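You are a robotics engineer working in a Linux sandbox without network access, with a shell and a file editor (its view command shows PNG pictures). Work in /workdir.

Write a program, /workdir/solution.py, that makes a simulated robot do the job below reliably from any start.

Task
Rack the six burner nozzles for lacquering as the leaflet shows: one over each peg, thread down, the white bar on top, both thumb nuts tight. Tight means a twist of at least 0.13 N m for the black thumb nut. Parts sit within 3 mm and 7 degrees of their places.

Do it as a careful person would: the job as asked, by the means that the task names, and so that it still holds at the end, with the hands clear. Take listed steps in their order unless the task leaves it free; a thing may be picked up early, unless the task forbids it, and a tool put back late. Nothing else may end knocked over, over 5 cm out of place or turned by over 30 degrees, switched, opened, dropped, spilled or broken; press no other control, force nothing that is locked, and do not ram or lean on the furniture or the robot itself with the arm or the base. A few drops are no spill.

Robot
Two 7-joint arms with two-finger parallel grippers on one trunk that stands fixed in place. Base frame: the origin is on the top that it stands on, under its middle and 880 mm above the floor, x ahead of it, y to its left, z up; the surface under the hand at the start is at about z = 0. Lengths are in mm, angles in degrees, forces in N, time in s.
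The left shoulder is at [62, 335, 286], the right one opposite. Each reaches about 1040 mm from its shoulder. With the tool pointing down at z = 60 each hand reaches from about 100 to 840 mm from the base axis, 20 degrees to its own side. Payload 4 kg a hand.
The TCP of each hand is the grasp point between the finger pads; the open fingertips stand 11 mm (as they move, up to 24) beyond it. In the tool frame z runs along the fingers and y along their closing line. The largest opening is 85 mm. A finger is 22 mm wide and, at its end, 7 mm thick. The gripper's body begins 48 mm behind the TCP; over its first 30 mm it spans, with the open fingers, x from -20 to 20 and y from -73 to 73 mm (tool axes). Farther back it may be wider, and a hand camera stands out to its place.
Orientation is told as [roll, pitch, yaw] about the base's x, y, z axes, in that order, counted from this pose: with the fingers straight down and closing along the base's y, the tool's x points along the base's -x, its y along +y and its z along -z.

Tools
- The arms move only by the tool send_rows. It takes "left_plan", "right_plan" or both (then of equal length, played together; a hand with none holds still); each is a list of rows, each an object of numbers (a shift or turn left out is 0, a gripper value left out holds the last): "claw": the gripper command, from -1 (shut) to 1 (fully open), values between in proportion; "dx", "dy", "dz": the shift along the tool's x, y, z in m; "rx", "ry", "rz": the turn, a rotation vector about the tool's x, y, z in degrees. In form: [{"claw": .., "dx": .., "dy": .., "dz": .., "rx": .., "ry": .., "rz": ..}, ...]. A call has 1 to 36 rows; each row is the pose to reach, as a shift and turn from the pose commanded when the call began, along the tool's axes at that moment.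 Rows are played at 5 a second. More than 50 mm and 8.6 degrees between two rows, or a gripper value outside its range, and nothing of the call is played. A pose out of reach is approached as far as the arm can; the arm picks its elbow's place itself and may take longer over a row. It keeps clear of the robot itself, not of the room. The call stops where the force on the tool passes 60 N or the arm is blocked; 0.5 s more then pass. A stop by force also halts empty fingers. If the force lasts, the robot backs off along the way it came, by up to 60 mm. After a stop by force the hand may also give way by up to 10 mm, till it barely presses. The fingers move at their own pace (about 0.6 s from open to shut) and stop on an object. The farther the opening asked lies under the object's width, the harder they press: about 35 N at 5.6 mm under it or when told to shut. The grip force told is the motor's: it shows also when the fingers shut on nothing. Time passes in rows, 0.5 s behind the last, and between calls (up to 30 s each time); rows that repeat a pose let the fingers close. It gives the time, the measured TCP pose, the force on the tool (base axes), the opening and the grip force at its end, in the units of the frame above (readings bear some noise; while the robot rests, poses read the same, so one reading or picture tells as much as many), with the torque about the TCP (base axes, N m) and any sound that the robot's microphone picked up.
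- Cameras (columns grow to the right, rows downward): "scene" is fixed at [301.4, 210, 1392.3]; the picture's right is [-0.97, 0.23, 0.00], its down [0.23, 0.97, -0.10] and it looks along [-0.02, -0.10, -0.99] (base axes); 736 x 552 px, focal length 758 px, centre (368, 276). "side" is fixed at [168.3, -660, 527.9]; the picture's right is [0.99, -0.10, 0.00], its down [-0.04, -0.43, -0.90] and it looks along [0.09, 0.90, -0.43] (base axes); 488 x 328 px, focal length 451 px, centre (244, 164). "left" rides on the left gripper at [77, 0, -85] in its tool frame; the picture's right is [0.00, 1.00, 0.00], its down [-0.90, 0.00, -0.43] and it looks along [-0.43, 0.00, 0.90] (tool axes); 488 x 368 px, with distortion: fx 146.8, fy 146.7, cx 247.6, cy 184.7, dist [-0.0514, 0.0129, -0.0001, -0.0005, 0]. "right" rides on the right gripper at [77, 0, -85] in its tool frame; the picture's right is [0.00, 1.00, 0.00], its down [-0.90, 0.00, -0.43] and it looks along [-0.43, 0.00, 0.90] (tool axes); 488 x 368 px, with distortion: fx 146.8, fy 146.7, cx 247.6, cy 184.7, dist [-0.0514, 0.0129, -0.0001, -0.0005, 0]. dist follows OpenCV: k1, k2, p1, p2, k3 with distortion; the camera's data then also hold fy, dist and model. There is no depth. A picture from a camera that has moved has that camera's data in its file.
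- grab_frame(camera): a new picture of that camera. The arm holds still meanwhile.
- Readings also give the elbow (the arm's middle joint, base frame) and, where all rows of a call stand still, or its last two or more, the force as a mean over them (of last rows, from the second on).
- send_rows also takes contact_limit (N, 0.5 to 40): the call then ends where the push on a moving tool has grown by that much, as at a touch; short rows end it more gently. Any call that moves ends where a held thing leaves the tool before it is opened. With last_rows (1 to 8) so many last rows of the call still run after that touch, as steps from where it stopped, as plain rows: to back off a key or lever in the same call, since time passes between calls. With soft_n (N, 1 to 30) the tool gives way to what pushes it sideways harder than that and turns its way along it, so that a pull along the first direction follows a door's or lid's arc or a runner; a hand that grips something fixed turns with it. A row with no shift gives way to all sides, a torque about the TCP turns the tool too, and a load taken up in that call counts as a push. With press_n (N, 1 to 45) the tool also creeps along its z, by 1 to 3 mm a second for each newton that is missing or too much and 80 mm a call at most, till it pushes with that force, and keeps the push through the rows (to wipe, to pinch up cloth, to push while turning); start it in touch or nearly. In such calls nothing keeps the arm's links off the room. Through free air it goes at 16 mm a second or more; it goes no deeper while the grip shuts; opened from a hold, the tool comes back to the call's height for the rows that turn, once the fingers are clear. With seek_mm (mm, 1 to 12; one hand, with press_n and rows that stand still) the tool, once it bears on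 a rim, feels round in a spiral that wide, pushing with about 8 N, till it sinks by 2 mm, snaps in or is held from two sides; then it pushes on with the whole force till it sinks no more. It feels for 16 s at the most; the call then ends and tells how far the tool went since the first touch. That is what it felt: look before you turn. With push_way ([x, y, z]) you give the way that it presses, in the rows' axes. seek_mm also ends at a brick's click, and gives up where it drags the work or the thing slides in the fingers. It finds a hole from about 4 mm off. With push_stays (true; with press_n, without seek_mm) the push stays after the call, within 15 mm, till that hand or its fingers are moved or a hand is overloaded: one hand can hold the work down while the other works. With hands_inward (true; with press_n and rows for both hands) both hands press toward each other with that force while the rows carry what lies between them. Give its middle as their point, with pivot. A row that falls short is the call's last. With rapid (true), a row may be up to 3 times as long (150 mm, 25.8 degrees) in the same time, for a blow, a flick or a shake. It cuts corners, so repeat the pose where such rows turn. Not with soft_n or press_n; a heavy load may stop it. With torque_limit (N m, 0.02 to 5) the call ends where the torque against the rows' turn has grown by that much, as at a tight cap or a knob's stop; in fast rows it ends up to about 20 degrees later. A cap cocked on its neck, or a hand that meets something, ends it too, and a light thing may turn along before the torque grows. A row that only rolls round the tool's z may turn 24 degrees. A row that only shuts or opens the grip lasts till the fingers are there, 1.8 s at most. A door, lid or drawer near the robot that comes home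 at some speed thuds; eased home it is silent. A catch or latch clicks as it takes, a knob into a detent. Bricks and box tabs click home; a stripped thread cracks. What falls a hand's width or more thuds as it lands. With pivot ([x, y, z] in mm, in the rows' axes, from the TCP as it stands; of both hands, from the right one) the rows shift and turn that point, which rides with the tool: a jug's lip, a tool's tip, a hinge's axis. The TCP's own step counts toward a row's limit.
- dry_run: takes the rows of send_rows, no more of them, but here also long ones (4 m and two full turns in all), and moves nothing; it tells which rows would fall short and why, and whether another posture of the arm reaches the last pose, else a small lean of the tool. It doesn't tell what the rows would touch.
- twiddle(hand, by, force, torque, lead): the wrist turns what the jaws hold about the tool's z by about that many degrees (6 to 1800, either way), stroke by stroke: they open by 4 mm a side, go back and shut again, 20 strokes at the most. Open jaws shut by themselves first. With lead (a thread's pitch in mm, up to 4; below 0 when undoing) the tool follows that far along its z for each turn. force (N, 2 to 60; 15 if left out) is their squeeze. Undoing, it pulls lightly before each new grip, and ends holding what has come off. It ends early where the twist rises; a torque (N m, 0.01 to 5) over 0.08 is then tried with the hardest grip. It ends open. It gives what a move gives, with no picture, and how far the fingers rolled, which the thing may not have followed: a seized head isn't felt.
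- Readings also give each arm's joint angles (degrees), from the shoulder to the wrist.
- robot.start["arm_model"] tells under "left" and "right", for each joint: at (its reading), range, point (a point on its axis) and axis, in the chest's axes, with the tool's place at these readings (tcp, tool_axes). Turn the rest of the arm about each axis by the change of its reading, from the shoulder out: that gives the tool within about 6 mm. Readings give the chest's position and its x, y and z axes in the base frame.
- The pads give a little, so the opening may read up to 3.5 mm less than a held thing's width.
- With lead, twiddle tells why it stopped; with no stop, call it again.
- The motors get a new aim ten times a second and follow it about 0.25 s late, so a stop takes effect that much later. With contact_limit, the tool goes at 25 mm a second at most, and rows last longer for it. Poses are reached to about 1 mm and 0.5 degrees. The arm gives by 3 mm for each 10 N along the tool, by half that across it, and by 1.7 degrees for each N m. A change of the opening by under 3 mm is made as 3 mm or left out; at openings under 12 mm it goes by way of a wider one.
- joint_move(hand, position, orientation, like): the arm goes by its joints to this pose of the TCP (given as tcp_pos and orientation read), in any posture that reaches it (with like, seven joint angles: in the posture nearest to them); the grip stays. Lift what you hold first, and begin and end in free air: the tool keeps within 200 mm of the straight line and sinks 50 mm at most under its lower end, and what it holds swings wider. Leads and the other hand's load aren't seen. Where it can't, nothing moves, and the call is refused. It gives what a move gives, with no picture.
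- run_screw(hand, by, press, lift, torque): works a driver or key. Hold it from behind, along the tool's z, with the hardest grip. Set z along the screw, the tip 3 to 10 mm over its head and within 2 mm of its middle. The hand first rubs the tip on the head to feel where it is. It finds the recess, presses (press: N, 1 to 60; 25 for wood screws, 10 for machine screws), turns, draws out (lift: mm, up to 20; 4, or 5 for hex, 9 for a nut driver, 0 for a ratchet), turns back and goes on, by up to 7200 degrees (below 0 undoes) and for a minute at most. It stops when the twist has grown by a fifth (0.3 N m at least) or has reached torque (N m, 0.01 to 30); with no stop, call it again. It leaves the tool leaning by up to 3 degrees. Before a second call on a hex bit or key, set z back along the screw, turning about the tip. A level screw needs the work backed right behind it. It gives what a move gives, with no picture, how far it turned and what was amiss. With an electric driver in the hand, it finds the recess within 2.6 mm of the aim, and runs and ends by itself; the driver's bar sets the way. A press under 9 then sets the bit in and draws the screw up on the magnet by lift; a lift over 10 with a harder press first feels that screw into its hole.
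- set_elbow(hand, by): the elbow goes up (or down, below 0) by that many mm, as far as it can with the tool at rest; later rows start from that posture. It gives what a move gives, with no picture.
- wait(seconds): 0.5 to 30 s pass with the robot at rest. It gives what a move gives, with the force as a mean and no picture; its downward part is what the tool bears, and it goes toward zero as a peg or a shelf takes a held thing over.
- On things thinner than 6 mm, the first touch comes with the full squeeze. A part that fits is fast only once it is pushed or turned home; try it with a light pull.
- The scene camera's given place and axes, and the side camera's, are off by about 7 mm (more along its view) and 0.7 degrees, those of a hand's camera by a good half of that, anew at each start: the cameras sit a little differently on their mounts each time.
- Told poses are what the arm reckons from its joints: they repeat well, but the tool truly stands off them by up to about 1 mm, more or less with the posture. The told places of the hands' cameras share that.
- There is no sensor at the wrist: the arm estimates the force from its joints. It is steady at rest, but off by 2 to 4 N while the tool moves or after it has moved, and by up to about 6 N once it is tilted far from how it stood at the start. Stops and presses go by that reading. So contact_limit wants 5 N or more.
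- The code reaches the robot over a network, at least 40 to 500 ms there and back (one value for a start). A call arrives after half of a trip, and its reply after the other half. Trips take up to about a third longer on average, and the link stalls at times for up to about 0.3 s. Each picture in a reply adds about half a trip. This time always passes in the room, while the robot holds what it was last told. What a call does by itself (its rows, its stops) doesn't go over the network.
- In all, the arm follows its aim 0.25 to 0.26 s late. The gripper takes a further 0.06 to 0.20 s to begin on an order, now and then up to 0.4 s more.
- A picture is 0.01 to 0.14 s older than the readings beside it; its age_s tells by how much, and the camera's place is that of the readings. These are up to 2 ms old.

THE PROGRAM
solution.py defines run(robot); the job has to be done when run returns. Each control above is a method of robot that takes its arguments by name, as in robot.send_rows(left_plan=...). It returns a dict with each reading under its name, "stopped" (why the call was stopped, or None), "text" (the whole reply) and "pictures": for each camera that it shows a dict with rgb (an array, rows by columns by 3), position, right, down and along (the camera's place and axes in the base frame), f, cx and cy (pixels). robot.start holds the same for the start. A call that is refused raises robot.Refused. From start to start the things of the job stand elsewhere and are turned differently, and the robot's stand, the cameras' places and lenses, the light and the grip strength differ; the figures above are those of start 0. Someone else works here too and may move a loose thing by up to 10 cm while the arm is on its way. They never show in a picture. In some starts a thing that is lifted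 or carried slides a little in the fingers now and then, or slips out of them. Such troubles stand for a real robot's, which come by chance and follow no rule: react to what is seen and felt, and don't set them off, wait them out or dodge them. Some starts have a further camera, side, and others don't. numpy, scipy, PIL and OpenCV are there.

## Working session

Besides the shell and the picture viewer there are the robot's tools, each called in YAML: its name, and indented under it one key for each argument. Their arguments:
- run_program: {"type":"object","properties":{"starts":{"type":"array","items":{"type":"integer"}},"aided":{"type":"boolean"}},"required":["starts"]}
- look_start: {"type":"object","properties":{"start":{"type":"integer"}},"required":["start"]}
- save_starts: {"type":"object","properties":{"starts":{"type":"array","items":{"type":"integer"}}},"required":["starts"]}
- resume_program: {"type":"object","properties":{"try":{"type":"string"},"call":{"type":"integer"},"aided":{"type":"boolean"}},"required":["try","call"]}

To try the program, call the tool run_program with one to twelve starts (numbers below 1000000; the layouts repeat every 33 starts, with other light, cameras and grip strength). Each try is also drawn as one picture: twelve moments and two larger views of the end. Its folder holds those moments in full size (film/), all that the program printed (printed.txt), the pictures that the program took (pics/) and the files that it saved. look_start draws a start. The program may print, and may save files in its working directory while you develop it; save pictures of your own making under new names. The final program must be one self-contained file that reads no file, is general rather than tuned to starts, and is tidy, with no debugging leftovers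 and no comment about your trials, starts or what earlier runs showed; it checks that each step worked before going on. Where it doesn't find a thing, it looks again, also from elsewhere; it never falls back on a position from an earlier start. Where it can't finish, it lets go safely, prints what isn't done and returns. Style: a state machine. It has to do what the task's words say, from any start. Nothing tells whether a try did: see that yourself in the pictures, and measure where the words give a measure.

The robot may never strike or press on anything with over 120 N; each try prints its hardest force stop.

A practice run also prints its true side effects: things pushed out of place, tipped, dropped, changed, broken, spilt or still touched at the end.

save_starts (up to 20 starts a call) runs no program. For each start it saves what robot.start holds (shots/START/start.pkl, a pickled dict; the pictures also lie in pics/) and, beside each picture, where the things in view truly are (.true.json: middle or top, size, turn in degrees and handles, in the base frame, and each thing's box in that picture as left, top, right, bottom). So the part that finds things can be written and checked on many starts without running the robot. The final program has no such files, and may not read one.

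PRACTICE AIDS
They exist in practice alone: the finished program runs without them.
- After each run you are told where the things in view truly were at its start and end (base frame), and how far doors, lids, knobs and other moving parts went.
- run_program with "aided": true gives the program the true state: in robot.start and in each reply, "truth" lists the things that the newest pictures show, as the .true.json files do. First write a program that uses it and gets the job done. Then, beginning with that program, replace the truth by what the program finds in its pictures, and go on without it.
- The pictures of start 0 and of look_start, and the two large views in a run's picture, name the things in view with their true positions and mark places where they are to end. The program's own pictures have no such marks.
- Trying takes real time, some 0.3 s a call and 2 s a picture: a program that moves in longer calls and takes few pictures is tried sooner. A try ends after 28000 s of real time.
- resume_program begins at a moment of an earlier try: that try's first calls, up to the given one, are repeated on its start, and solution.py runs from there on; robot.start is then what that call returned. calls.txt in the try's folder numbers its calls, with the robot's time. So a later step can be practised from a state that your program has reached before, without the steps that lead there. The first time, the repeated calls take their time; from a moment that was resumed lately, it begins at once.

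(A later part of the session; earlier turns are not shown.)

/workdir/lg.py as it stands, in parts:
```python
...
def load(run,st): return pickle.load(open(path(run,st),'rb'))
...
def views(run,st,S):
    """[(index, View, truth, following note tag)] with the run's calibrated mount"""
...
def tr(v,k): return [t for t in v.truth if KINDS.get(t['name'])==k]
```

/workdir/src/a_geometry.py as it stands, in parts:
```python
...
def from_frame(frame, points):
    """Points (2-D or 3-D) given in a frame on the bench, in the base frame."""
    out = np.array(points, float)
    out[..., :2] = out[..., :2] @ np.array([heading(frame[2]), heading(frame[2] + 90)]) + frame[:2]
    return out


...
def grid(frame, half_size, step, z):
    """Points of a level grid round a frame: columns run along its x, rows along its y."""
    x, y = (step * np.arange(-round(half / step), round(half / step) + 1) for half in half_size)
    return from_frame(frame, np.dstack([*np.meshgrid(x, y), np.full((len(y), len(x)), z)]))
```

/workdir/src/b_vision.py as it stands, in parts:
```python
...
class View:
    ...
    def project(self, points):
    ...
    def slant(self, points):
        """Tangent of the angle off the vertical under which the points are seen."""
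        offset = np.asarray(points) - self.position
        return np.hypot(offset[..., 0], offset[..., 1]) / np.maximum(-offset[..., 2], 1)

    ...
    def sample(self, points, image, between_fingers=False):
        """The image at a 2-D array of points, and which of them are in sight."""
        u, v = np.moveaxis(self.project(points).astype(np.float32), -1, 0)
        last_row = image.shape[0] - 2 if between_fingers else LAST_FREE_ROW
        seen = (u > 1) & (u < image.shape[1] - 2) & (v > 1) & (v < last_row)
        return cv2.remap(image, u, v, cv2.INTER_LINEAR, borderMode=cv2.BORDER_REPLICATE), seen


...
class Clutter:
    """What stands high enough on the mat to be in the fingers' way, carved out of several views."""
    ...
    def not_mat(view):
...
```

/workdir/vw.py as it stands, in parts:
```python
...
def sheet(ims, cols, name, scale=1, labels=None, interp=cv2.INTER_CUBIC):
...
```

```bash
cd /workdir && sed -n 260,500p src/d_job.py
```

```text
            view = bench.look_at(from_frame(bench.board, [0, -25]), TRAVEL_HEIGHT, bench.board[2] - 90)
            if view:
                score, frame = search_rectangle(view, view.blueness, BOARD_SIZE, BOARD_TOP)
                bench.board = frame if score > 0.5 else bench.board
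                note("board", bench.board, score)
                views.append(view)
        views.append(bench.measure_rack())
        bench.clutter = Clutter(views)
        found = find_nozzles(views, [*from_frame(bench.board, [-90, -170]), bench.board[2]], (280, 250))
        note("nozzles", [np.r_[xy, score] for xy, score in found])
        found = [xy for xy, score in found if score > 0.9 and box_distance(to_frame(bench.rack, xy), 0, (85, 8)) > 0]
        self.nozzles = sorted(found[:len(self.free_pegs)], key=lambda xy: np.linalg.norm(xy - bench.rack[:2]))
        if not self.nozzles:
            raise Setback("no standing nozzle was found")
        return self.choose_step

    def shift_rack(self):
        """Slide the rack a little, by its plate, where the hand can't get to all of it."""
        bench, hand = self.bench, self.hand
        bench.measure_rack()
        start, end = bench.rack, bench.roomier_place()
        grip, goal = (pose(from_frame(frame, [PLATE_GRIP, 0]), 21, frame[2]) for frame in (start, end))
        if not bench.travel([[at_height(grip, 105), grip, goal, at_height(goal, 105)]], PLATE_SIZE[1] + 9):
            self.shifted = True
            raise Setback("the rack's plate is out of reach")
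        self.grasp(grip, PLATE_SIZE[1], "the rack")
        self.source = None
        hand.move(goal, step=4, turn=2, touching=True, contact_limit=15)
        self.release()
        bench.rack = np.r_[from_frame([*hand.aim[:2], hand.aim[3]], [-PLATE_GRIP, 0]), hand.aim[3]]
        self.shifted = True
        hand.rise(105)
        return self.check_rack

    def check_rack(self):
        """See which pegs and studs carry their parts."""
        bench = self.bench
        view = bench.measure_rack()
        if not self.bar_on:
            self.free_pegs = [x for x in PEGS if not shows_nozzle(view, bench.rack, x)]
        return self.choose_step

    def pick_nozzle(self):
        bench, hand, xy = self.bench, self.hand, self.nozzles.pop(0)
        top, opening = np.r_[xy, NOZZLE_HEIGHT], NOZZLE_WIDTH + 10
        yaws = bench.roomy_yaws(bench.clutter.obstacles(xy), xy, opening, bench.rack[2])
        grip = bench.hover([tool_for(top, yaw, 0, NOZZLE_GRIP) for yaw in yaws[:10]], 105, "a nozzle", opening)
        centre, score = locate_bore(hand.look(), top, 5)
        note("hover", xy, centre - top, score, grip[3])
        if score < 0.8 or np.linalg.norm(centre - top) > 3:
            raise Setback("a nozzle is no longer where it was seen")
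        self.grasp(grip, NOZZLE_WIDTH, "a nozzle")
        view = hand.look()
        centre, score = locate_bore(view, top, 5)
        note("grip", hand.width, to_tool(view.tool, centre), score, to_tool(view.tool, top))
        self.held = to_tool(view.tool, centre if abs(to_tool(view.tool, centre)[1]) < 1.2 else top) * [1, 0, 1]
        hand.rise()
        return self.place_nozzle

    def place_nozzle(self):
        bench, hand = self.bench, self.hand
        self.check_rack()
        top = from_frame(bench.rack, [self.free_pegs[0], 0, NOZZLE_TOP_ON_RACK])
        goal = bench.hover([tool_for(top, bench.rack[2], 0, self.held)], 115, "a peg")
        hand.go(at_height(goal, 92), step=15)
        view = hand.look()
        centre, score = locate_bore(view, from_tool(view.tool, self.held), 8)
        note("over", hand.width, to_tool(view.tool, centre) - self.held, score)
        self.fit_on(goal, 11, NOZZLE_WIDTH, "the nozzle")
        hand.rise(105)
        self.free_pegs.pop(0)
        return self.choose_step if self.free_pegs else self.check_rack

    def pick_bar(self):
        bench, hand = self.bench, self.hand
        view = bench.look_at(from_frame(bench.board, [0, -25]), 105, bench.board[2] - 90)
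        score, frame = search_rectangle(view, view.lightness, BAR_SIZE, BAR_TOP_ON_BOARD)
        frame, share, excess = fit_rectangle(view, frame, BAR_SIZE, BAR_TOP_ON_BOARD)
        note("bar", score, frame, share, excess)
        if share < 0.6:
            raise Setback("the bar wasn't found")
        top, yaw = np.r_[frame[:2], BAR_TOP_ON_BOARD], wrap(frame[2], 180)
        grips = [tool_for(top, turned, tilt, BAR_GRIP) for tilt in (0, 22, 32) for turned in wrist_yaws(yaw, 180)]
        grip = bench.hover(grips, 105, "the bar", BAR_SIZE[1] + 12)
        self.grasp(grip, BAR_SIZE[1], "the bar")
        view = hand.look()
        hole, radius, scatter = fit_circle(view, from_frame([*top[:2], grip[3]], [STUDS[1], 0, top[2]]), BAR_HOLE)
        self.held = to_tool(view.tool, hole) * [1, 0, 1]
        note("bar grip", hand.width, to_tool(view.tool, hole), radius, scatter, to_frame([*top[:2], grip[3]], hole), self.tilt)
        if scatter > 0.4 or abs(radius - BAR_HOLE) > 1:
            raise Setback("the bar is no longer where it was seen")
        hand.rise(TRAVEL_HEIGHT + self.tilt)
        return self.place_bar

    def place_bar(self):
        bench, hand = self.bench, self.hand
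        if self.tilt < 1:
            bench.measure_rack(bench.rack[2] + (90 if hand.aim[3] > bench.rack[2] else -90))
        stud = from_frame(bench.rack, [STUDS[1], 0, BAR_TOP_ON_RACK])
        goal = bench.hover([tool_for(stud, bench.rack[2], self.tilt, self.held)], 115, "the rack")
        hand.go(at_height(goal, goal[2] + 31), step=15)
        view = hand.look()
        hole, radius, scatter = fit_circle(view, from_tool(view.tool, self.held), BAR_HOLE)
        note("bar over", hand.width, to_tool(view.tool, hole) - self.held, radius, scatter)
        self.fit_on(goal, 8, BAR_SIZE[1], "the bar", 2.0)
        hand.rise()
        view = bench.measure_rack()
        self.bar_on = not any(shows_nozzle(view, bench.rack, x) for x in PEGS)
        return self.choose_step

    def pick_nut(self):
        bench, hand = self.bench, self.hand
        points, opening = grid(bench.board, (96, 56), 0.5, BOARD_TOP + NUT_HEIGHT), NUT_WIDTH + 10
        for x in (-45, 45, 0):
            view = bench.look_at(from_frame(bench.board, [x, 5]), 105, bench.board[2] - 90)
            nuts = find_nuts(view, points, 0.5) if view else []
            if nuts:
                break
        else:
            raise Setback("no nut was found")
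        top = locate_nut(view, nuts[0], 2)[0]
        rests = [grid([*from_frame(bench.board, xy), bench.board[2]], (5, 15), 1.5, 0) for xy in BAR_RESTS]
        others = [grid([*nut[:2], 0], (10, 10), 1.5, 0) for nut in nuts[1:]]
        obstacles = np.concatenate([block.reshape(-1, 3)[:, :2] for block in rests + others])
        yaws = bench.roomy_yaws(obstacles, top, opening, bench.board[2] - 90)
        grip = bench.hover([tool_for(top, yaw, NUT_TILT, NUT_GRIP) for yaw in yaws], 105, "a nut", opening)
        hand.go(at_height(grip, grip[2] + 28))
        centre, score = locate_nut(hand.look(), top, 5)
        note("nut hover", centre - top, score, grip[3])
        if score < 0.4 or np.linalg.norm(centre - top) > 3.5:
            raise Setback("a nut is no longer where it was seen")
        self.grasp(grip, NUT_WIDTH, "a nut")
        view = hand.look()
        seen, score = locate_nut(view, centre, 5)
        note("nut grip", hand.width, to_tool(view.tool, top), to_tool(view.tool, seen), score)
        if score < 0.3 or np.linalg.norm(seen - centre) > 2.5:
            raise Setback("the nut doesn't sit between the fingers")
        self.held = to_tool(view.tool, top) * [1, 0, 1]
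        hand.rise()
        return self.place_nut

    def place_nut(self):
        bench, hand = self.bench, self.hand
        bench.measure_rack()
        top = from_frame(bench.rack, [self.bare_studs[0], 0, NUT_TOP_AT_FIRST])
        goals = [tool_for(top, yaw, self.tilt, self.held) for yaw in wrist_yaws(bench.rack[2], 30)]
        goal = bench.hover(goals, 125, "a stud")
        # Touching the bar beside the stud tells how deep the nut now sits in the fingers.
        beside = goal + np.r_[0.3 * (bench.rack[:2] - top[:2]), 0, 0, 0, 0]
        gap = NUT_TOP_AT_FIRST - NUT_HEIGHT - BAR_TOP_ON_RACK
        hand.go(at_height(beside, goal[2] + 22), at_height(beside, goal[2] + 8), step=12)
        hand.lower(goal[2] - gap - 4, 2, 6)
        self.check_held(NUT_WIDTH, "the nut")
        note("nut touch", hand.measured[2] + gap - goal[2], hand.reading("force"))
        goal[2] = hand.measured[2] + gap
        view = hand.look()
        note("nut over", hand.width, self.held)
        hand.go(at_height(beside, goal[2] + 16), at_height(goal, goal[2] + 16), at_height(goal, goal[2] + 13), step=8)
        self.fit_on(goal, 3, NUT_WIDTH, "the nut", 1.5)
        hand.rise(110)
        self.bare_studs.pop(0)
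        return self.choose_step

    def straddle_nut(self, x):
        """Bring the open fingers round the nut on a stud; returns that pose and the room for a stroke."""
        bench, hand = self.bench, self.hand
        bench.measure_rack()
        top = from_frame(bench.rack, [x, 0, self.nut_top(x)])
        plans = []
        for stroke, yaw in itertools.product((120, 75), (-20, 0, 20, -180, -60, -160, -100)):
            start = tool_for(top, yaw, 0, NUT_TURNING_GRIP)
            plans.append([at_height(start, 110), start, start - [0, 0, 0, stroke, 0, 0]])
        plan = bench.travel(plans, NUT_WIDTH + 8)
        if plan is None:
            raise Setback("there is no room to turn a nut")
        hand.lower(plan[1][2])
        if hand.grip(NUT_WIDTH - 6) < NUT_WIDTH - 3:
            self.bare_studs.append(x)
            self.turned[x] = 0.0
            raise Setback("a nut is not on its stud")
        hand.grip(NUT_WIDTH + 8)
        note("straddle", x, plan[1], plan[1][3] - plan[2][3])
        return plan[1], plan[1][3] - plan[2][3]

    def nut_top(self, x):
        return max(NUT_TOP_AT_FIRST - NUT_PITCH * self.turned[x] / 360, BAR_TOP_ON_RACK + NUT_HEIGHT)

    def turn_nut(self, x, start, stroke, total, twist=SEATING_TWIST):
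        """Turn a nut, stroke by stroke, until it has gone this far in all; returns whether it reached the twist first."""
        hand, reached = self.hand, False
        while self.turned[x] < total and not reached:
            rolled, reached = hand.screw(np.clip(total - self.turned[x], 10, stroke), twist)
            self.turned[x] += rolled
            note("twiddle", x, self.turned[x], hand.aim - start, reached, twist)
            hand.go(at_height(start, self.nut_top(x) + NUT_TURNING_GRIP[2]), width=NUT_WIDTH + 8)
        return reached

    def run_nut_down(self):
        """Spin a nut down to just above the bar, so that the two can be tightened evenly."""
        x = next(x for x in STUDS if x not in self.bare_studs and self.turned[x] < FREE_TURN)
        stuck = self.turn_nut(x, *self.straddle_nut(x), FREE_TURN)
        self.hand.rise(110)
        if stuck:
            raise Setback("a nut got stiff before it was down")
        return self.choose_step

    def tighten_nut(self):
        """Seat a nut and nip it up. It counts as tight when it is found seated; else both are tried again."""
        x = self.loose_nuts[-1]
        before = self.turned[x]
        start, stroke = self.straddle_nut(x)
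        if not self.turn_nut(x, start, stroke, before + 720):
            raise Setback("a nut turns without getting tight")
        self.loose_nuts = self.loose_nuts[:-1] if self.turned[x] < before + 10 else [x, -x]
        for _ in range(2):
            self.turn_nut(x, start, stroke, self.turned[x] + 20, FINAL_TWIST)
        self.hand.rise(110)
        return self.choose_step

    def withdraw(self):
        self.bench.measure_rack()
        self.hand.rise(220)


def run(robot):
    job = Job(robot)
    state, setbacks = job.park_other_arm, 0
    while state and setbacks <= MOST_SETBACKS:
        try:
            state = state()
        except Setback as reason:
            print(f"{state.__name__}: {reason}")
            note("setback", str(reason)[:80])
            state, setbacks = job.regroup, setbacks + 1
    print("Not done: " + job.left_to_do() if job.left_to_do() else "Done.")
```

```bash
cd /workdir && cat lg.py mkexp.py sm.py vw.py ed.py; ls runs | tail -50
```

```text
import pickle,sys,glob,numpy as np,cv2
np.set_printoptions(suppress=True,linewidth=250,precision=2)
def path(run,st): return glob.glob(f'/workdir/runs/{int(run):03d}_start{st}/log.pkl')[0]
def load(run,st): return pickle.load(open(path(run,st),'rb'))
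def starts(run): return sorted(int(p.split('start')[1].split('/')[0]) for p in glob.glob(f'/workdir/runs/{int(run):03d}_start*/log.pkl'))
def pic(e):
    p=next(iter(e['pictures'].values())); return dict(p,rgb=cv2.imdecode(p['rgb'],1))
def fmt(v):
    if isinstance(v,str): return v.replace('\n','|')
    if isinstance(v,(list,tuple)): return '('+' '.join(map(fmt,v))+')'
    if isinstance(v,np.ndarray) and v.ndim: return '['+' '.join(map(fmt,v))+']'
    if v is None or isinstance(v,(bool,np.bool_)): return str(v)
    return ('%.2f'%v if abs(v)<3 else '%.1f'%v).rstrip('0').rstrip('.')
KINDS={'burner nozzle':'nz','steel lacquering rack':'rack','white keeper bar':'bar','black thumb nut':'nut'}
def held(e,tcp):
    out=[]
    for t in e.get('truth') or []:
        if t['name'] in KINDS and (np.linalg.norm(np.array(t['centre'])-tcp)<45 or t['tilt']>3): out.append('%s%s y%d t%d'%(KINDS[t['name']],fmt(np.array(t['centre'])-tcp),t['yaw'],t['tilt']))
    return ' '.join(out)
def show(run,st,tags=None,lo=0,hi=10**9):
    tcp=None
    for i,e in enumerate(load(run,st)):
        if 'right_tcp_pos' in e: tcp=np.array(e['right_tcp_pos']); clock=e['clock']
        if not lo<=i<=hi: continue
        if e['call']=='note':
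            if (not tags and e['tag'] not in ('shade','twiddle')) or any(e['tag'].startswith(t) for t in tags or []): print(i,'%.0fs'%clock,e['tag'],*map(fmt,e['values']))
        elif e['call']=='grab_frame':
            if (not tags or 'pic' in tags) and held(e,tcp): print(i,'  pic',held(e,tcp))
        elif e.get('stopped') and (not tags or 'stop' in tags): print(i,'  STOP',e['stopped'][:70],fmt(tcp))
if __name__=='__main__':
    a=sys.argv
    for st in (starts(a[1]) if a[2]=='all' else a[2].split(',')):
        print('==',st); show(a[1],st,a[3].split(',') if len(a)>3 and a[3] else None,*map(int,a[4:6]))
def views(run,st,S):
    """[(index, View, truth, following note tag)] with the run's calibrated mount"""
    L=load(run,st); m=[e['values'][0] for e in L if e.get('tag')=='mount']; m=m[0] if m else np.zeros(6); out=[]
    h=S.Hand.__new__(S.Hand); h.aim=np.array([0,0,0,-110.,0,0])
    for i,e in enumerate(L):
        if 'right_tcp_pos' in e: h.reply=e
        if e['call']=='grab_frame':
            h.side=e['kw']['camera']; p=pic(e); v=S.View(p,h.measured,m); v.rgb=p['rgb']; v.truth=e.get('truth') or []; v.i=i; v.width=h.width
            v.tag=L[i+1]['tag'] if i+1<len(L) and L[i+1]['call']=='note' else ''; v.note=L[i+1].get('values') if v.tag else None; out.append(v)
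    return out
def tr(v,k): return [t for t in v.truth if KINDS.get(t['name'])==k]
import sys; from lg import *
def mk(run,st,idx,code):
    """solution.py = sources + experiment main(job) with the state of a run before log index idx"""
    L=load(run,st)[:idx]; last=lambda t:[e['values'][0] for e in L if e.get('tag')==t][-1].tolist()
    src=''.join(open(f).read() for f in sorted(glob.glob('/workdir/src/[a-y]_*.py')))
    src+='\n\n'+code+f'''
def run(robot):
    job=Job(robot); job.hand.mount=np.array({last('mount')}); job.bench.rack=np.array({last('rack')}); job.calibrated=True; job.bench.board=np.array({last('board')})
    if job.hand.aim[3]>50: job.hand.aim[3]-=360
    main(job,job.hand)
'''+open('/workdir/src/z_dev.py').read()
    open('/workdir/solution.py','w').write(src); print('call',sum(e['call']!='note' for e in L))
# compact per-start summary of a run
import sys,lg,numpy as np
for st in lg.starts(sys.argv[1]):
    L=lg.load(sys.argv[1],st); out=[]
    for e in L:
        t,v=e.get('tag'),e.get('values')
        if e.get('heard'): out.append('<%s>'%e['heard'])
        if t=='agreement': out.append('cal%d'%v[1])
        if t in('fit','push') and (abs(v[1])>1.5 or t=='push'): out.append('%s:%s%.1f'%(t,v[0][4:7],v[1]))
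        if t=='seek': out.append('seek'+lg.fmt(v[1][:3]))
        if t=='nut touch' and abs(v[0])>1: out.append('touch%.1f'%v[0])
        if t=='straddle': out.append('|'+'AB'[int(v[0]<0)])
        if t=='twiddle' and (v[1]>2100 or v[3]): out.append('%d%s'%(v[1]-2100,'!' if v[3] else ''))
        if t=='setback': out.append('['+v[0][:45]+']')
    print(st,' '.join(out))
import cv2, numpy as np, pickle
def sheet(ims, cols, name, scale=1, labels=None, interp=cv2.INTER_CUBIC):
    ims=[cv2.resize(np.ascontiguousarray(i),None,fx=scale,fy=scale,interpolation=interp) for i in ims]
    h=max(i.shape[0] for i in ims); w=max(i.shape[1] for i in ims)
    rows=(len(ims)+cols-1)//cols
    out=np.zeros((rows*h,cols*w,3),np.uint8)
    for k,i in enumerate(ims):
        if i.ndim==2: i=np.dstack([i]*3)
        i=np.ascontiguousarray(np.clip(i,0,255).astype(np.uint8))
        if labels is not None: cv2.putText(i,str(labels[k]),(2,12),cv2.FONT_HERSHEY_SIMPLEX,0.42,(255,255,0),1,cv2.LINE_AA)
        out[k//cols*h:k//cols*h+i.shape[0],k%cols*w:k%cols*w+i.shape[1]]=i
    cv2.imwrite(f'/workdir/v/{name}.png',out[...,::-1])
import re
def sub(f,a,b,n=1):
    p='/workdir/src/'+f+'.py'; s=open(p).read(); assert s.count(a)>=1 and (n==0 or s.count(a)==n),(s.count(a),a); open(p,'w').write(s.replace(a,b))
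def setdef(f,name,new):
    """replace a function or method (by name) with new text"""
    p='/workdir/src/'+f+'.py'; L=open(p).read().split('\n')
    I=[i for i,l in enumerate(L) if re.match(r'\s*(def|class) '+name+r'\b',l)]; assert len(I)==1,(name,I); i=I[0]; ind=len(L[i])-len(L[i].lstrip()); j=i+1
    while j<len(L) and (not L[j].strip() or len(L[j])-len(L[j].lstrip())>ind): j+=1
    while not L[j-1].strip(): j-=1
    open(p,'w').write('\n'.join(L[:i]+(new.strip('\n').split('\n') if new else [])+L[j+(0 if new else 1 if ind else 2):]))
005_start0
006_start0
006_start14
006_start26
007_start0
008_start0
009_start0
010_start0
011_start0
012_start17
012_start18
012_start29
012_start9
013_start1
013_start2
013_start3
013_start4
013_start5
013_start6
014_start10
014_start11
014_start12
014_start13
014_start14
014_start15
014_start16
014_start19
014_start20
014_start6
014_start7
014_start8
015_start8
016_start10
017_start6
018_start12
018_start14
018_start17
018_start18
018_start29
018_start9
019_start18
020_start18
021_start12
021_start16
021_start21
021_start22
021_start24
021_start26
021_start28
021_start9
```

View /workdir/start0/pics/000_scene.png

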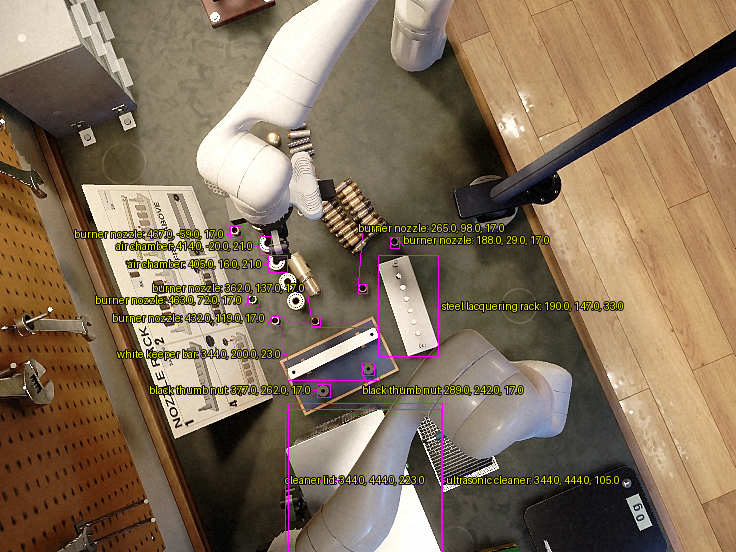

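```bash
cd /workdir && cat > r1.py <<'E'
import lg, solution as S, numpy as np
for run,st in ((18,29),(21,9),(21,21),(21,28)):
    V=lg.views(run,st,S); L=lg.load(run,st)
    print('==',run,st,len(V))
    for i,e in enumerate(L):
        if e.get('stopped') and 'left the tool' in e['stopped']: print(i,e['stopped'],e['right_tcp_pos'],e.get('heard'),e['right_gripper_width'])
    print([(v.i,v.tag[:5]) for v in V])
    print([ (np.round(t['centre']).tolist(),round(t['yaw']),round(t['tilt'])) for v in V[-6:] for t in lg.tr(v,'nz') if t['tilt']>5][:2])
print([t for v in V[-6:] for t in lg.tr(v,'nz') if t['tilt']>5][0])
print({t['name'] for v in V for t in v.truth})
E
python r1.py
```

```text
== 18 29 88
84 stopped in row 4 (right hand): the held thing left the tool; the commanded pose is now the measured one [315.7, 24.9, 125.0] None 0.0
[(5, 'find '), (10, ''), (13, ''), (16, ''), (19, ''), (22, ''), (25, ''), (28, ''), (31, ''), (34, 'agree'), (39, 'board'), (43, 'rack'), (48, 'hover'), (53, 'grip'), (58, 'rack'), (69, 'over'), (77, 'hover'), (82, 'grip'), (90, 'rack'), (100, ''), (103, ''), (106, ''), (109, ''), (112, ''), (115, ''), (118, ''), (121, ''), (124, ''), (127, 'rack'), (132, 'hover'), (137, 'grip'), (142, 'rack'), (153, 'over'), (161, 'hover'), (166, 'grip'), (171, 'rack'), (182, 'over'), (190, 'hover'), (195, 'grip'), (200, 'rack'), (211, 'over'), (219, 'hover'), (224, 'grip'), (229, 'rack'), (240, 'over'), (248, ''), (251, ''), (254, ''), (257, ''), (260, ''), (263, ''), (266, ''), (269, ''), (272, ''), (275, 'rack'), (282, 'rack'), (292, ''), (295, ''), (298, ''), (301, ''), (304, ''), (307, ''), (310, ''), (313, ''), (316, ''), (319, 'rack'), (326, 'rack'), (336, ''), (339, ''), (342, ''), (345, ''), (348, ''), (351, ''), (354, ''), (357, ''), (360, ''), (363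, 'rack'), (370, 'rack'), (380, ''), (383, ''), (386, ''), (389, ''), (392, ''), (395, ''), (398, ''), (401, ''), (404, ''), (407, 'rack')]
[([311.0, 9.0, 8.0], 161, 89), ([311.0, 9.0, 8.0], 161, 89)]
== 21 9 68
180 stopped in row 6 (right hand): the held thing left the tool; the commanded pose is now the measured one [202.0, 184.5, 125.3] None 0.0
[(4, 'find '), (8, 'find '), (12, 'find '), (17, ''), (20, ''), (23, ''), (26, ''), (29, ''), (32, ''), (35, ''), (38, ''), (41, 'agree'), (46, 'board'), (50, 'rack'), (55, 'hover'), (60, 'grip'), (65, 'rack'), (76, 'over'), (84, 'hover'), (89, 'grip'), (94, 'rack'), (105, 'over'), (113, 'hover'), (118, 'grip'), (123, 'rack'), (134, 'over'), (142, 'hover'), (147, 'grip'), (152, 'rack'), (163, 'over'), (171, 'hover'), (176, 'grip'), (187, 'rack'), (197, ''), (200, ''), (203, ''), (206, ''), (209, ''), (212, ''), (215, ''), (218, ''), (221, ''), (224, 'rack'), (229, 'hover'), (234, 'grip'), (239, 'rack'), (250, 'over'), (258, ''), (261, ''), (264, ''), (267, ''), (270, ''), (273, ''), (276, ''), (279, ''), (282, ''), (285, 'rack'), (293, 'rack'), (303, ''), (306, ''), (309, ''), (312, ''), (315, ''), (318, ''), (321, ''), (324, ''), (327, ''), (330, 'rack')]
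[([283.0, 168.0, 8.0], -105, 89), ([283.0, 168.0, 8.0], -105, 89)]
== 21 21 66
85 stopped in row 2 (right hand): the held thing left the tool; the commanded pose is now the measured one [249.3, 61.0, 125.1] None 0.0
[(4, 'find '), (9, ''), (12, ''), (15, ''), (18, ''), (21, ''), (24, ''), (27, ''), (30, ''), (33, 'agree'), (38, 'board'), (42, 'rack'), (47, 'hover'), (52, 'grip'), (57, 'rack'), (68, 'over'), (76, 'hover'), (81, 'grip'), (92, 'rack'), (102, ''), (105, ''), (108, ''), (111, ''), (114, ''), (117, ''), (120, ''), (123, ''), (126, ''), (129, 'rack'), (134, 'hover'), (139, 'grip'), (144, 'rack'), (155, 'over'), (163, 'hover'), (168, 'grip'), (173, 'rack'), (184, 'over'), (192, 'hover'), (197, 'grip'), (202, 'rack'), (213, 'over'), (221, 'hover'), (226, 'grip'), (231, 'rack'), (242, 'over'), (250, ''), (253, ''), (256, ''), (259, ''), (262, ''), (265, ''), (268, ''), (271, ''), (274, ''), (277, 'rack'), (285, 'rack'), (295, ''), (298, ''), (301, ''), (304, ''), (307, ''), (310, ''), (313, ''), (316, ''), (319, ''), (322, 'rack')]
[([339.0, 104.0, 8.0], 147, 89), ([339.0, 104.0, 8.0], 147, 89)]
== 21 28 66
112 stopped in row 4 (right hand): the held thing left the tool; the commanded pose is now the measured one [357.1, 17.0, 125.0] None 0.0
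[(4, 'find '), (9, ''), (12, ''), (15, ''), (18, ''), (21, ''), (24, ''), (27, ''), (30, ''), (33, 'agree'), (38, 'board'), (42, 'rack'), (47, 'hover'), (52, 'grip'), (57, 'rack'), (68, 'over'), (76, 'hover'), (81, 'grip'), (86, 'rack'), (97, 'over'), (105, 'hover'), (110, 'grip'), (119, 'rack'), (129, ''), (132, ''), (135, ''), (138, ''), (141, ''), (144, ''), (147, ''), (150, ''), (153, ''), (156, 'rack'), (161, 'hover'), (166, 'grip'), (171, 'rack'), (182, 'over'), (190, 'hover'), (195, 'grip'), (200, 'rack'), (211, 'over'), (219, 'hover'), (224, 'grip'), (229, 'rack'), (240, 'over'), (248, ''), (251, ''), (254, ''), (257, ''), (260, ''), (263, ''), (266, ''), (269, ''), (272, ''), (275, 'rack'), (283, 'rack'), (293, ''), (296, ''), (299, ''), (302, ''), (305, ''), (308, ''), (311, ''), (314, ''), (317, ''), (320, 'rack')]
[([337.0, 4.0, 8.0], -32, 89), ([337.0, 4.0, 8.0], -32, 89)]
{'name': 'burner nozzle', 'centre': [337.0, 4.0, 8.0], 'size': [16.0, 16.0, 34.0], 'yaw': -32.0, 'tilt': 89, 'foot_top_z': [-3.0, 19.0]}
{'cleaner lid', 'nozzle rack parts board', 'white keeper bar', 'steel lacquering rack', 'domed cap', 'short domed cap', 'knurled ring nut', 'black thumb nut', 'burner nozzle', 'air chamber', 'threaded pipe nipple', 'cleaner timer'}
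```

```bash
cd /workdir && cat > r2.py <<'E'
import lg, solution as S, numpy as np, cv2, vw
from scipy import ndimage
ims=[]
for run,st in ((18,29),(21,9),(21,21),(21,28)):
    V=lg.views(run,st,S); L=lg.load(run,st)
    k=[i for i,v in enumerate(V) if v.tag=='agreement'][0]
    R=V[k-8:k+1]+[V[k+2]]; N=V[-10:]
    board=[e['values'][0] for e in L if e.get('tag')=='board'][0]
    P=S.grid([*S.from_frame(board,[-90,-150]),board[2]],(300,270),1.5,8)
    def mosaic(views):
        tot=0;W=1e-3
        for v in views:
            log=v.log-np.median(v.log[:196].reshape(-1,3),axis=0)
            pl,seen=v.sample(P,log); w=seen*np.exp(-(v.slant(P)/0.8)**2)
            tot=tot+pl*w[...,None]; W=W+w
        return tot/W[...,None],W
    a,W=mosaic(R); b,_=mosaic(N)
    tot=0;WW=0.1
    for r,n in zip(R,N):
        p,s1=r.sample(P,r.log); q,s2=n.sample(P,n.log); s=s1&s2
        d=q-p; d-=np.median(d[s],axis=0)
        d=np.abs(cv2.GaussianBlur(d,(0,0),1.0)).max(axis=2)
        m,_=n.sample(P,S.Clutter.not_mat(n))
        w=s*np.exp(-(n.slant(P)/0.8)**2); tot=tot+w*np.clip(d/0.3,0,1)*m; WW=WW+w
    ims+=[np.clip(90+110*b,0,255),np.clip(128+250*(b-a),0,255),np.dstack([255*tot/WW]*3)]
vw.sheet(ims,3,'a',1)
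E
python r2.py
```

```text
(no output)
```

View /workdir/v/a.png

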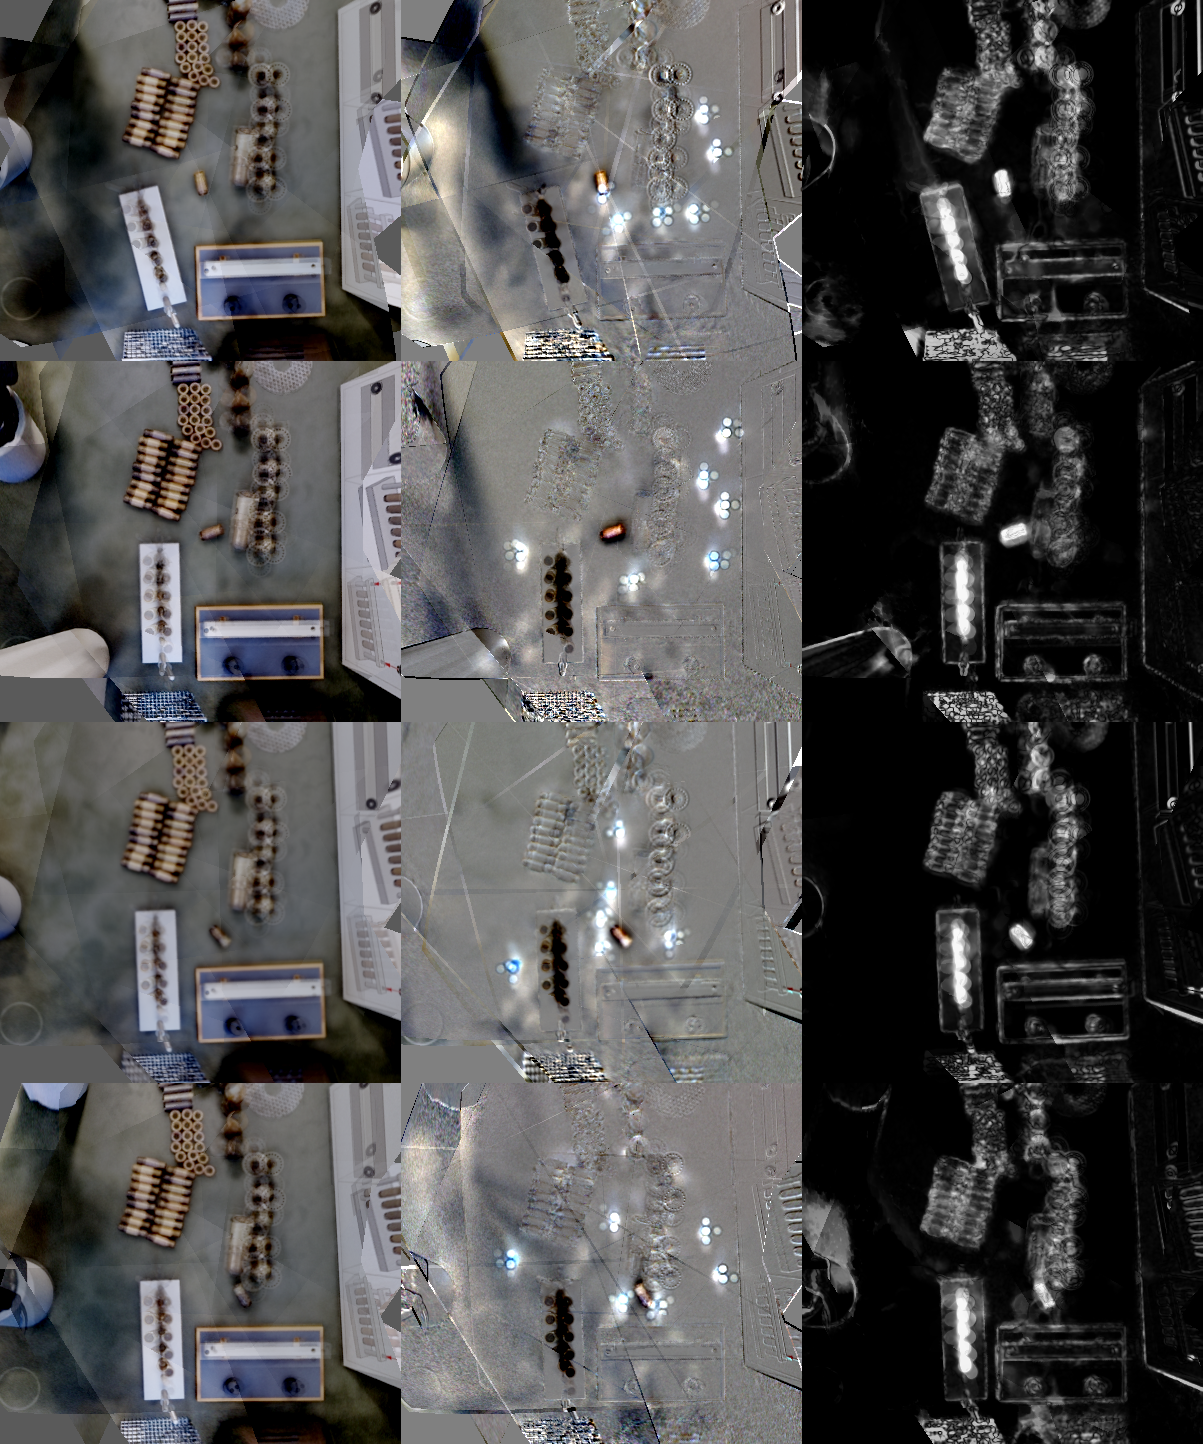

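```bash
cd /workdir && cat > r3.py <<'E'
import lg, solution as S, numpy as np, cv2, vw
ims=[];lab=[]
for run,st in ((18,29),(21,9),(21,21),(21,28)):
    V=lg.views(run,st,S)[-10:]
    t=[t for v in V for t in lg.tr(v,'nz') if t['tilt']>5][0]; c=np.array(t['centre'])
    V=[v for v in V if v.sample(c[None,None],v.grey)[1].all()]
    for v in sorted(V,key=lambda v:v.slant(c))[:3]:
        P=S.grid([*c[:2],t['yaw']],(28,28),0.25,8)
        im,_=v.sample(P,v.rgb.astype(np.float32)); ims.append(255*(im/255)**0.7); lab.append('%d %.2f'%(st,v.slant(c)))
vw.sheet(ims,6,'a',1,lab)
E
python r3.py
```

```text
(no output)
```

View /workdir/v/a.png

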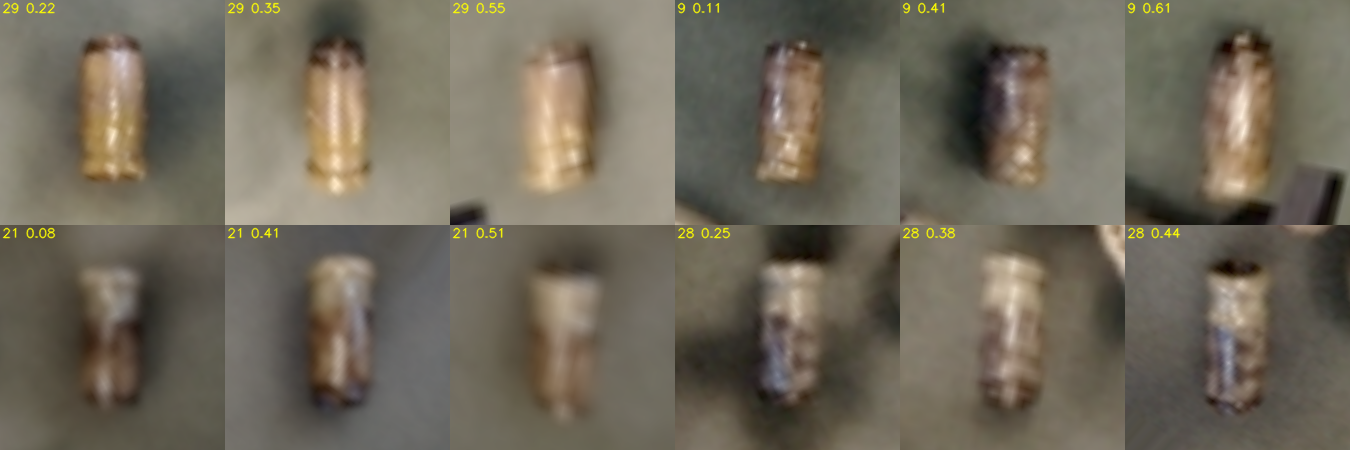

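```bash
cd /workdir && cat > r4.py <<'E'
import lg, solution as S, numpy as np, cv2, vw
ims=[];lab=[]
for run,st in ((21,12),(21,16),(21,22),(21,24),(21,26)):
    V=lg.views(run,st,S)
    b=[v for v in V if v.tag=='bar grip'][0]
    h=[v for v in V if v.tag=='nut hover'][0]
    o=[v for v in V if v.tag=='nut over'][0]
    for v in (b,h,o):
        T=lg.tr(v,'nut')
        if not T: ims.append(np.zeros((56,56,3))); lab.append(''); continue
        c=min((np.array(t['centre']) for t in T),key=lambda c:np.linalg.norm(c-v.tool[:3]))
        u=v.project(c); im=cv2.getRectSubPix(v.rgb,(56,56),tuple(map(float,u))); ims.append(255*(im/255)**0.6); lab.append('%d %s'%(st,v.tag))
ims=[ims[3*j+i] for i in range(3) for j in range(5)]; lab=[lab[3*j+i] for i in range(3) for j in range(5)]
vw.sheet(ims,5,'a',4,lab)
E
python r4.py
```

```text
(no output)
```

View /workdir/v/a.png

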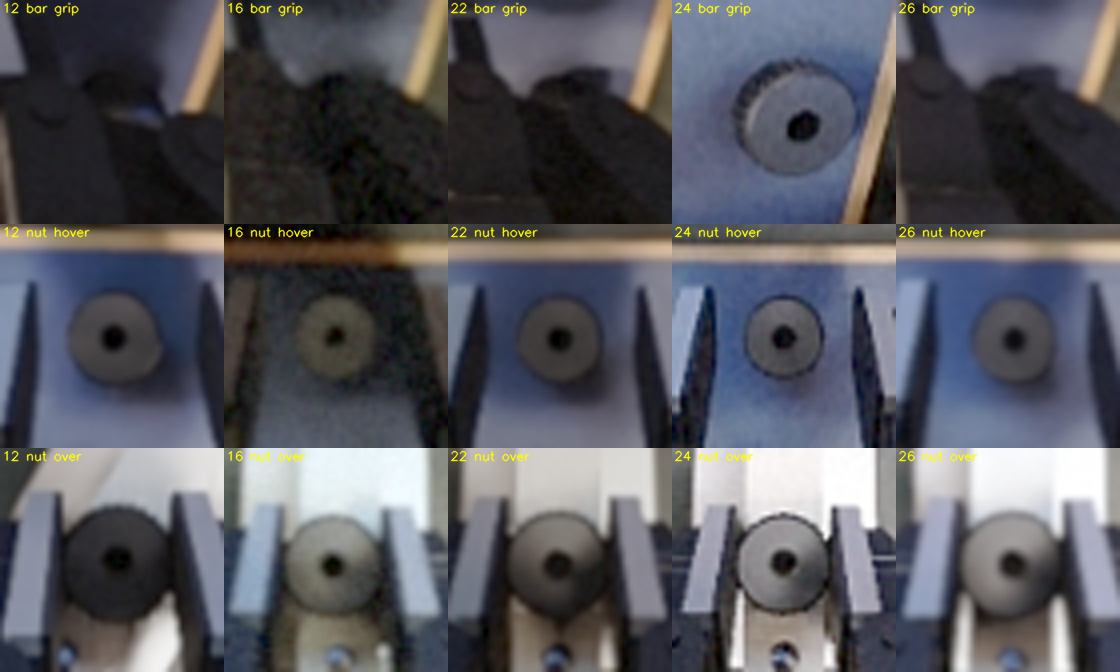

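```bash
cd /workdir && cat > r4.py <<'E'
import lg, solution as S, numpy as np, cv2, vw
ims=[];lab=[]
for run,st in ((21,24),(21,12),(21,9)):
    V=lg.views(run,st,S); C=[]
    for v in V:
        for t in lg.tr(v,'nut'):
            c=np.array(t['centre']); u=v.project(c)
            if v.slant(c)>0.9 and 20<u[0]<468 and 20<u[1]<200: C.append((np.linalg.norm(c-v.position)/v.slant(c)**0.5,v,u,c))
    for d,v,u,c in sorted(C,key=lambda e:e[0])[:5]:
        im=cv2.getRectSubPix(v.rgb,(56,56),tuple(map(float,u))); ims.append(255*(im/255)**0.6); lab.append('%d %s %.1f'%(st,v.tag,v.slant(c)))
vw.sheet(ims,5,'a',4,lab)
E
python r4.py; ls runs/021_start24 runs/021_start24/film
```

```text
runs/021_start24:
calls.txt
film
film.png
log.pkl
pics
printed.txt
solution.py

runs/021_start24/film:
00_0s.png
01_38s.png
02_76s.png
03_108s.png
04_151s.png
05_213s.png
06_309s.png
07_447s.png
08_625s.png
09_743s.png
10_888s.png
11_990s.png
```

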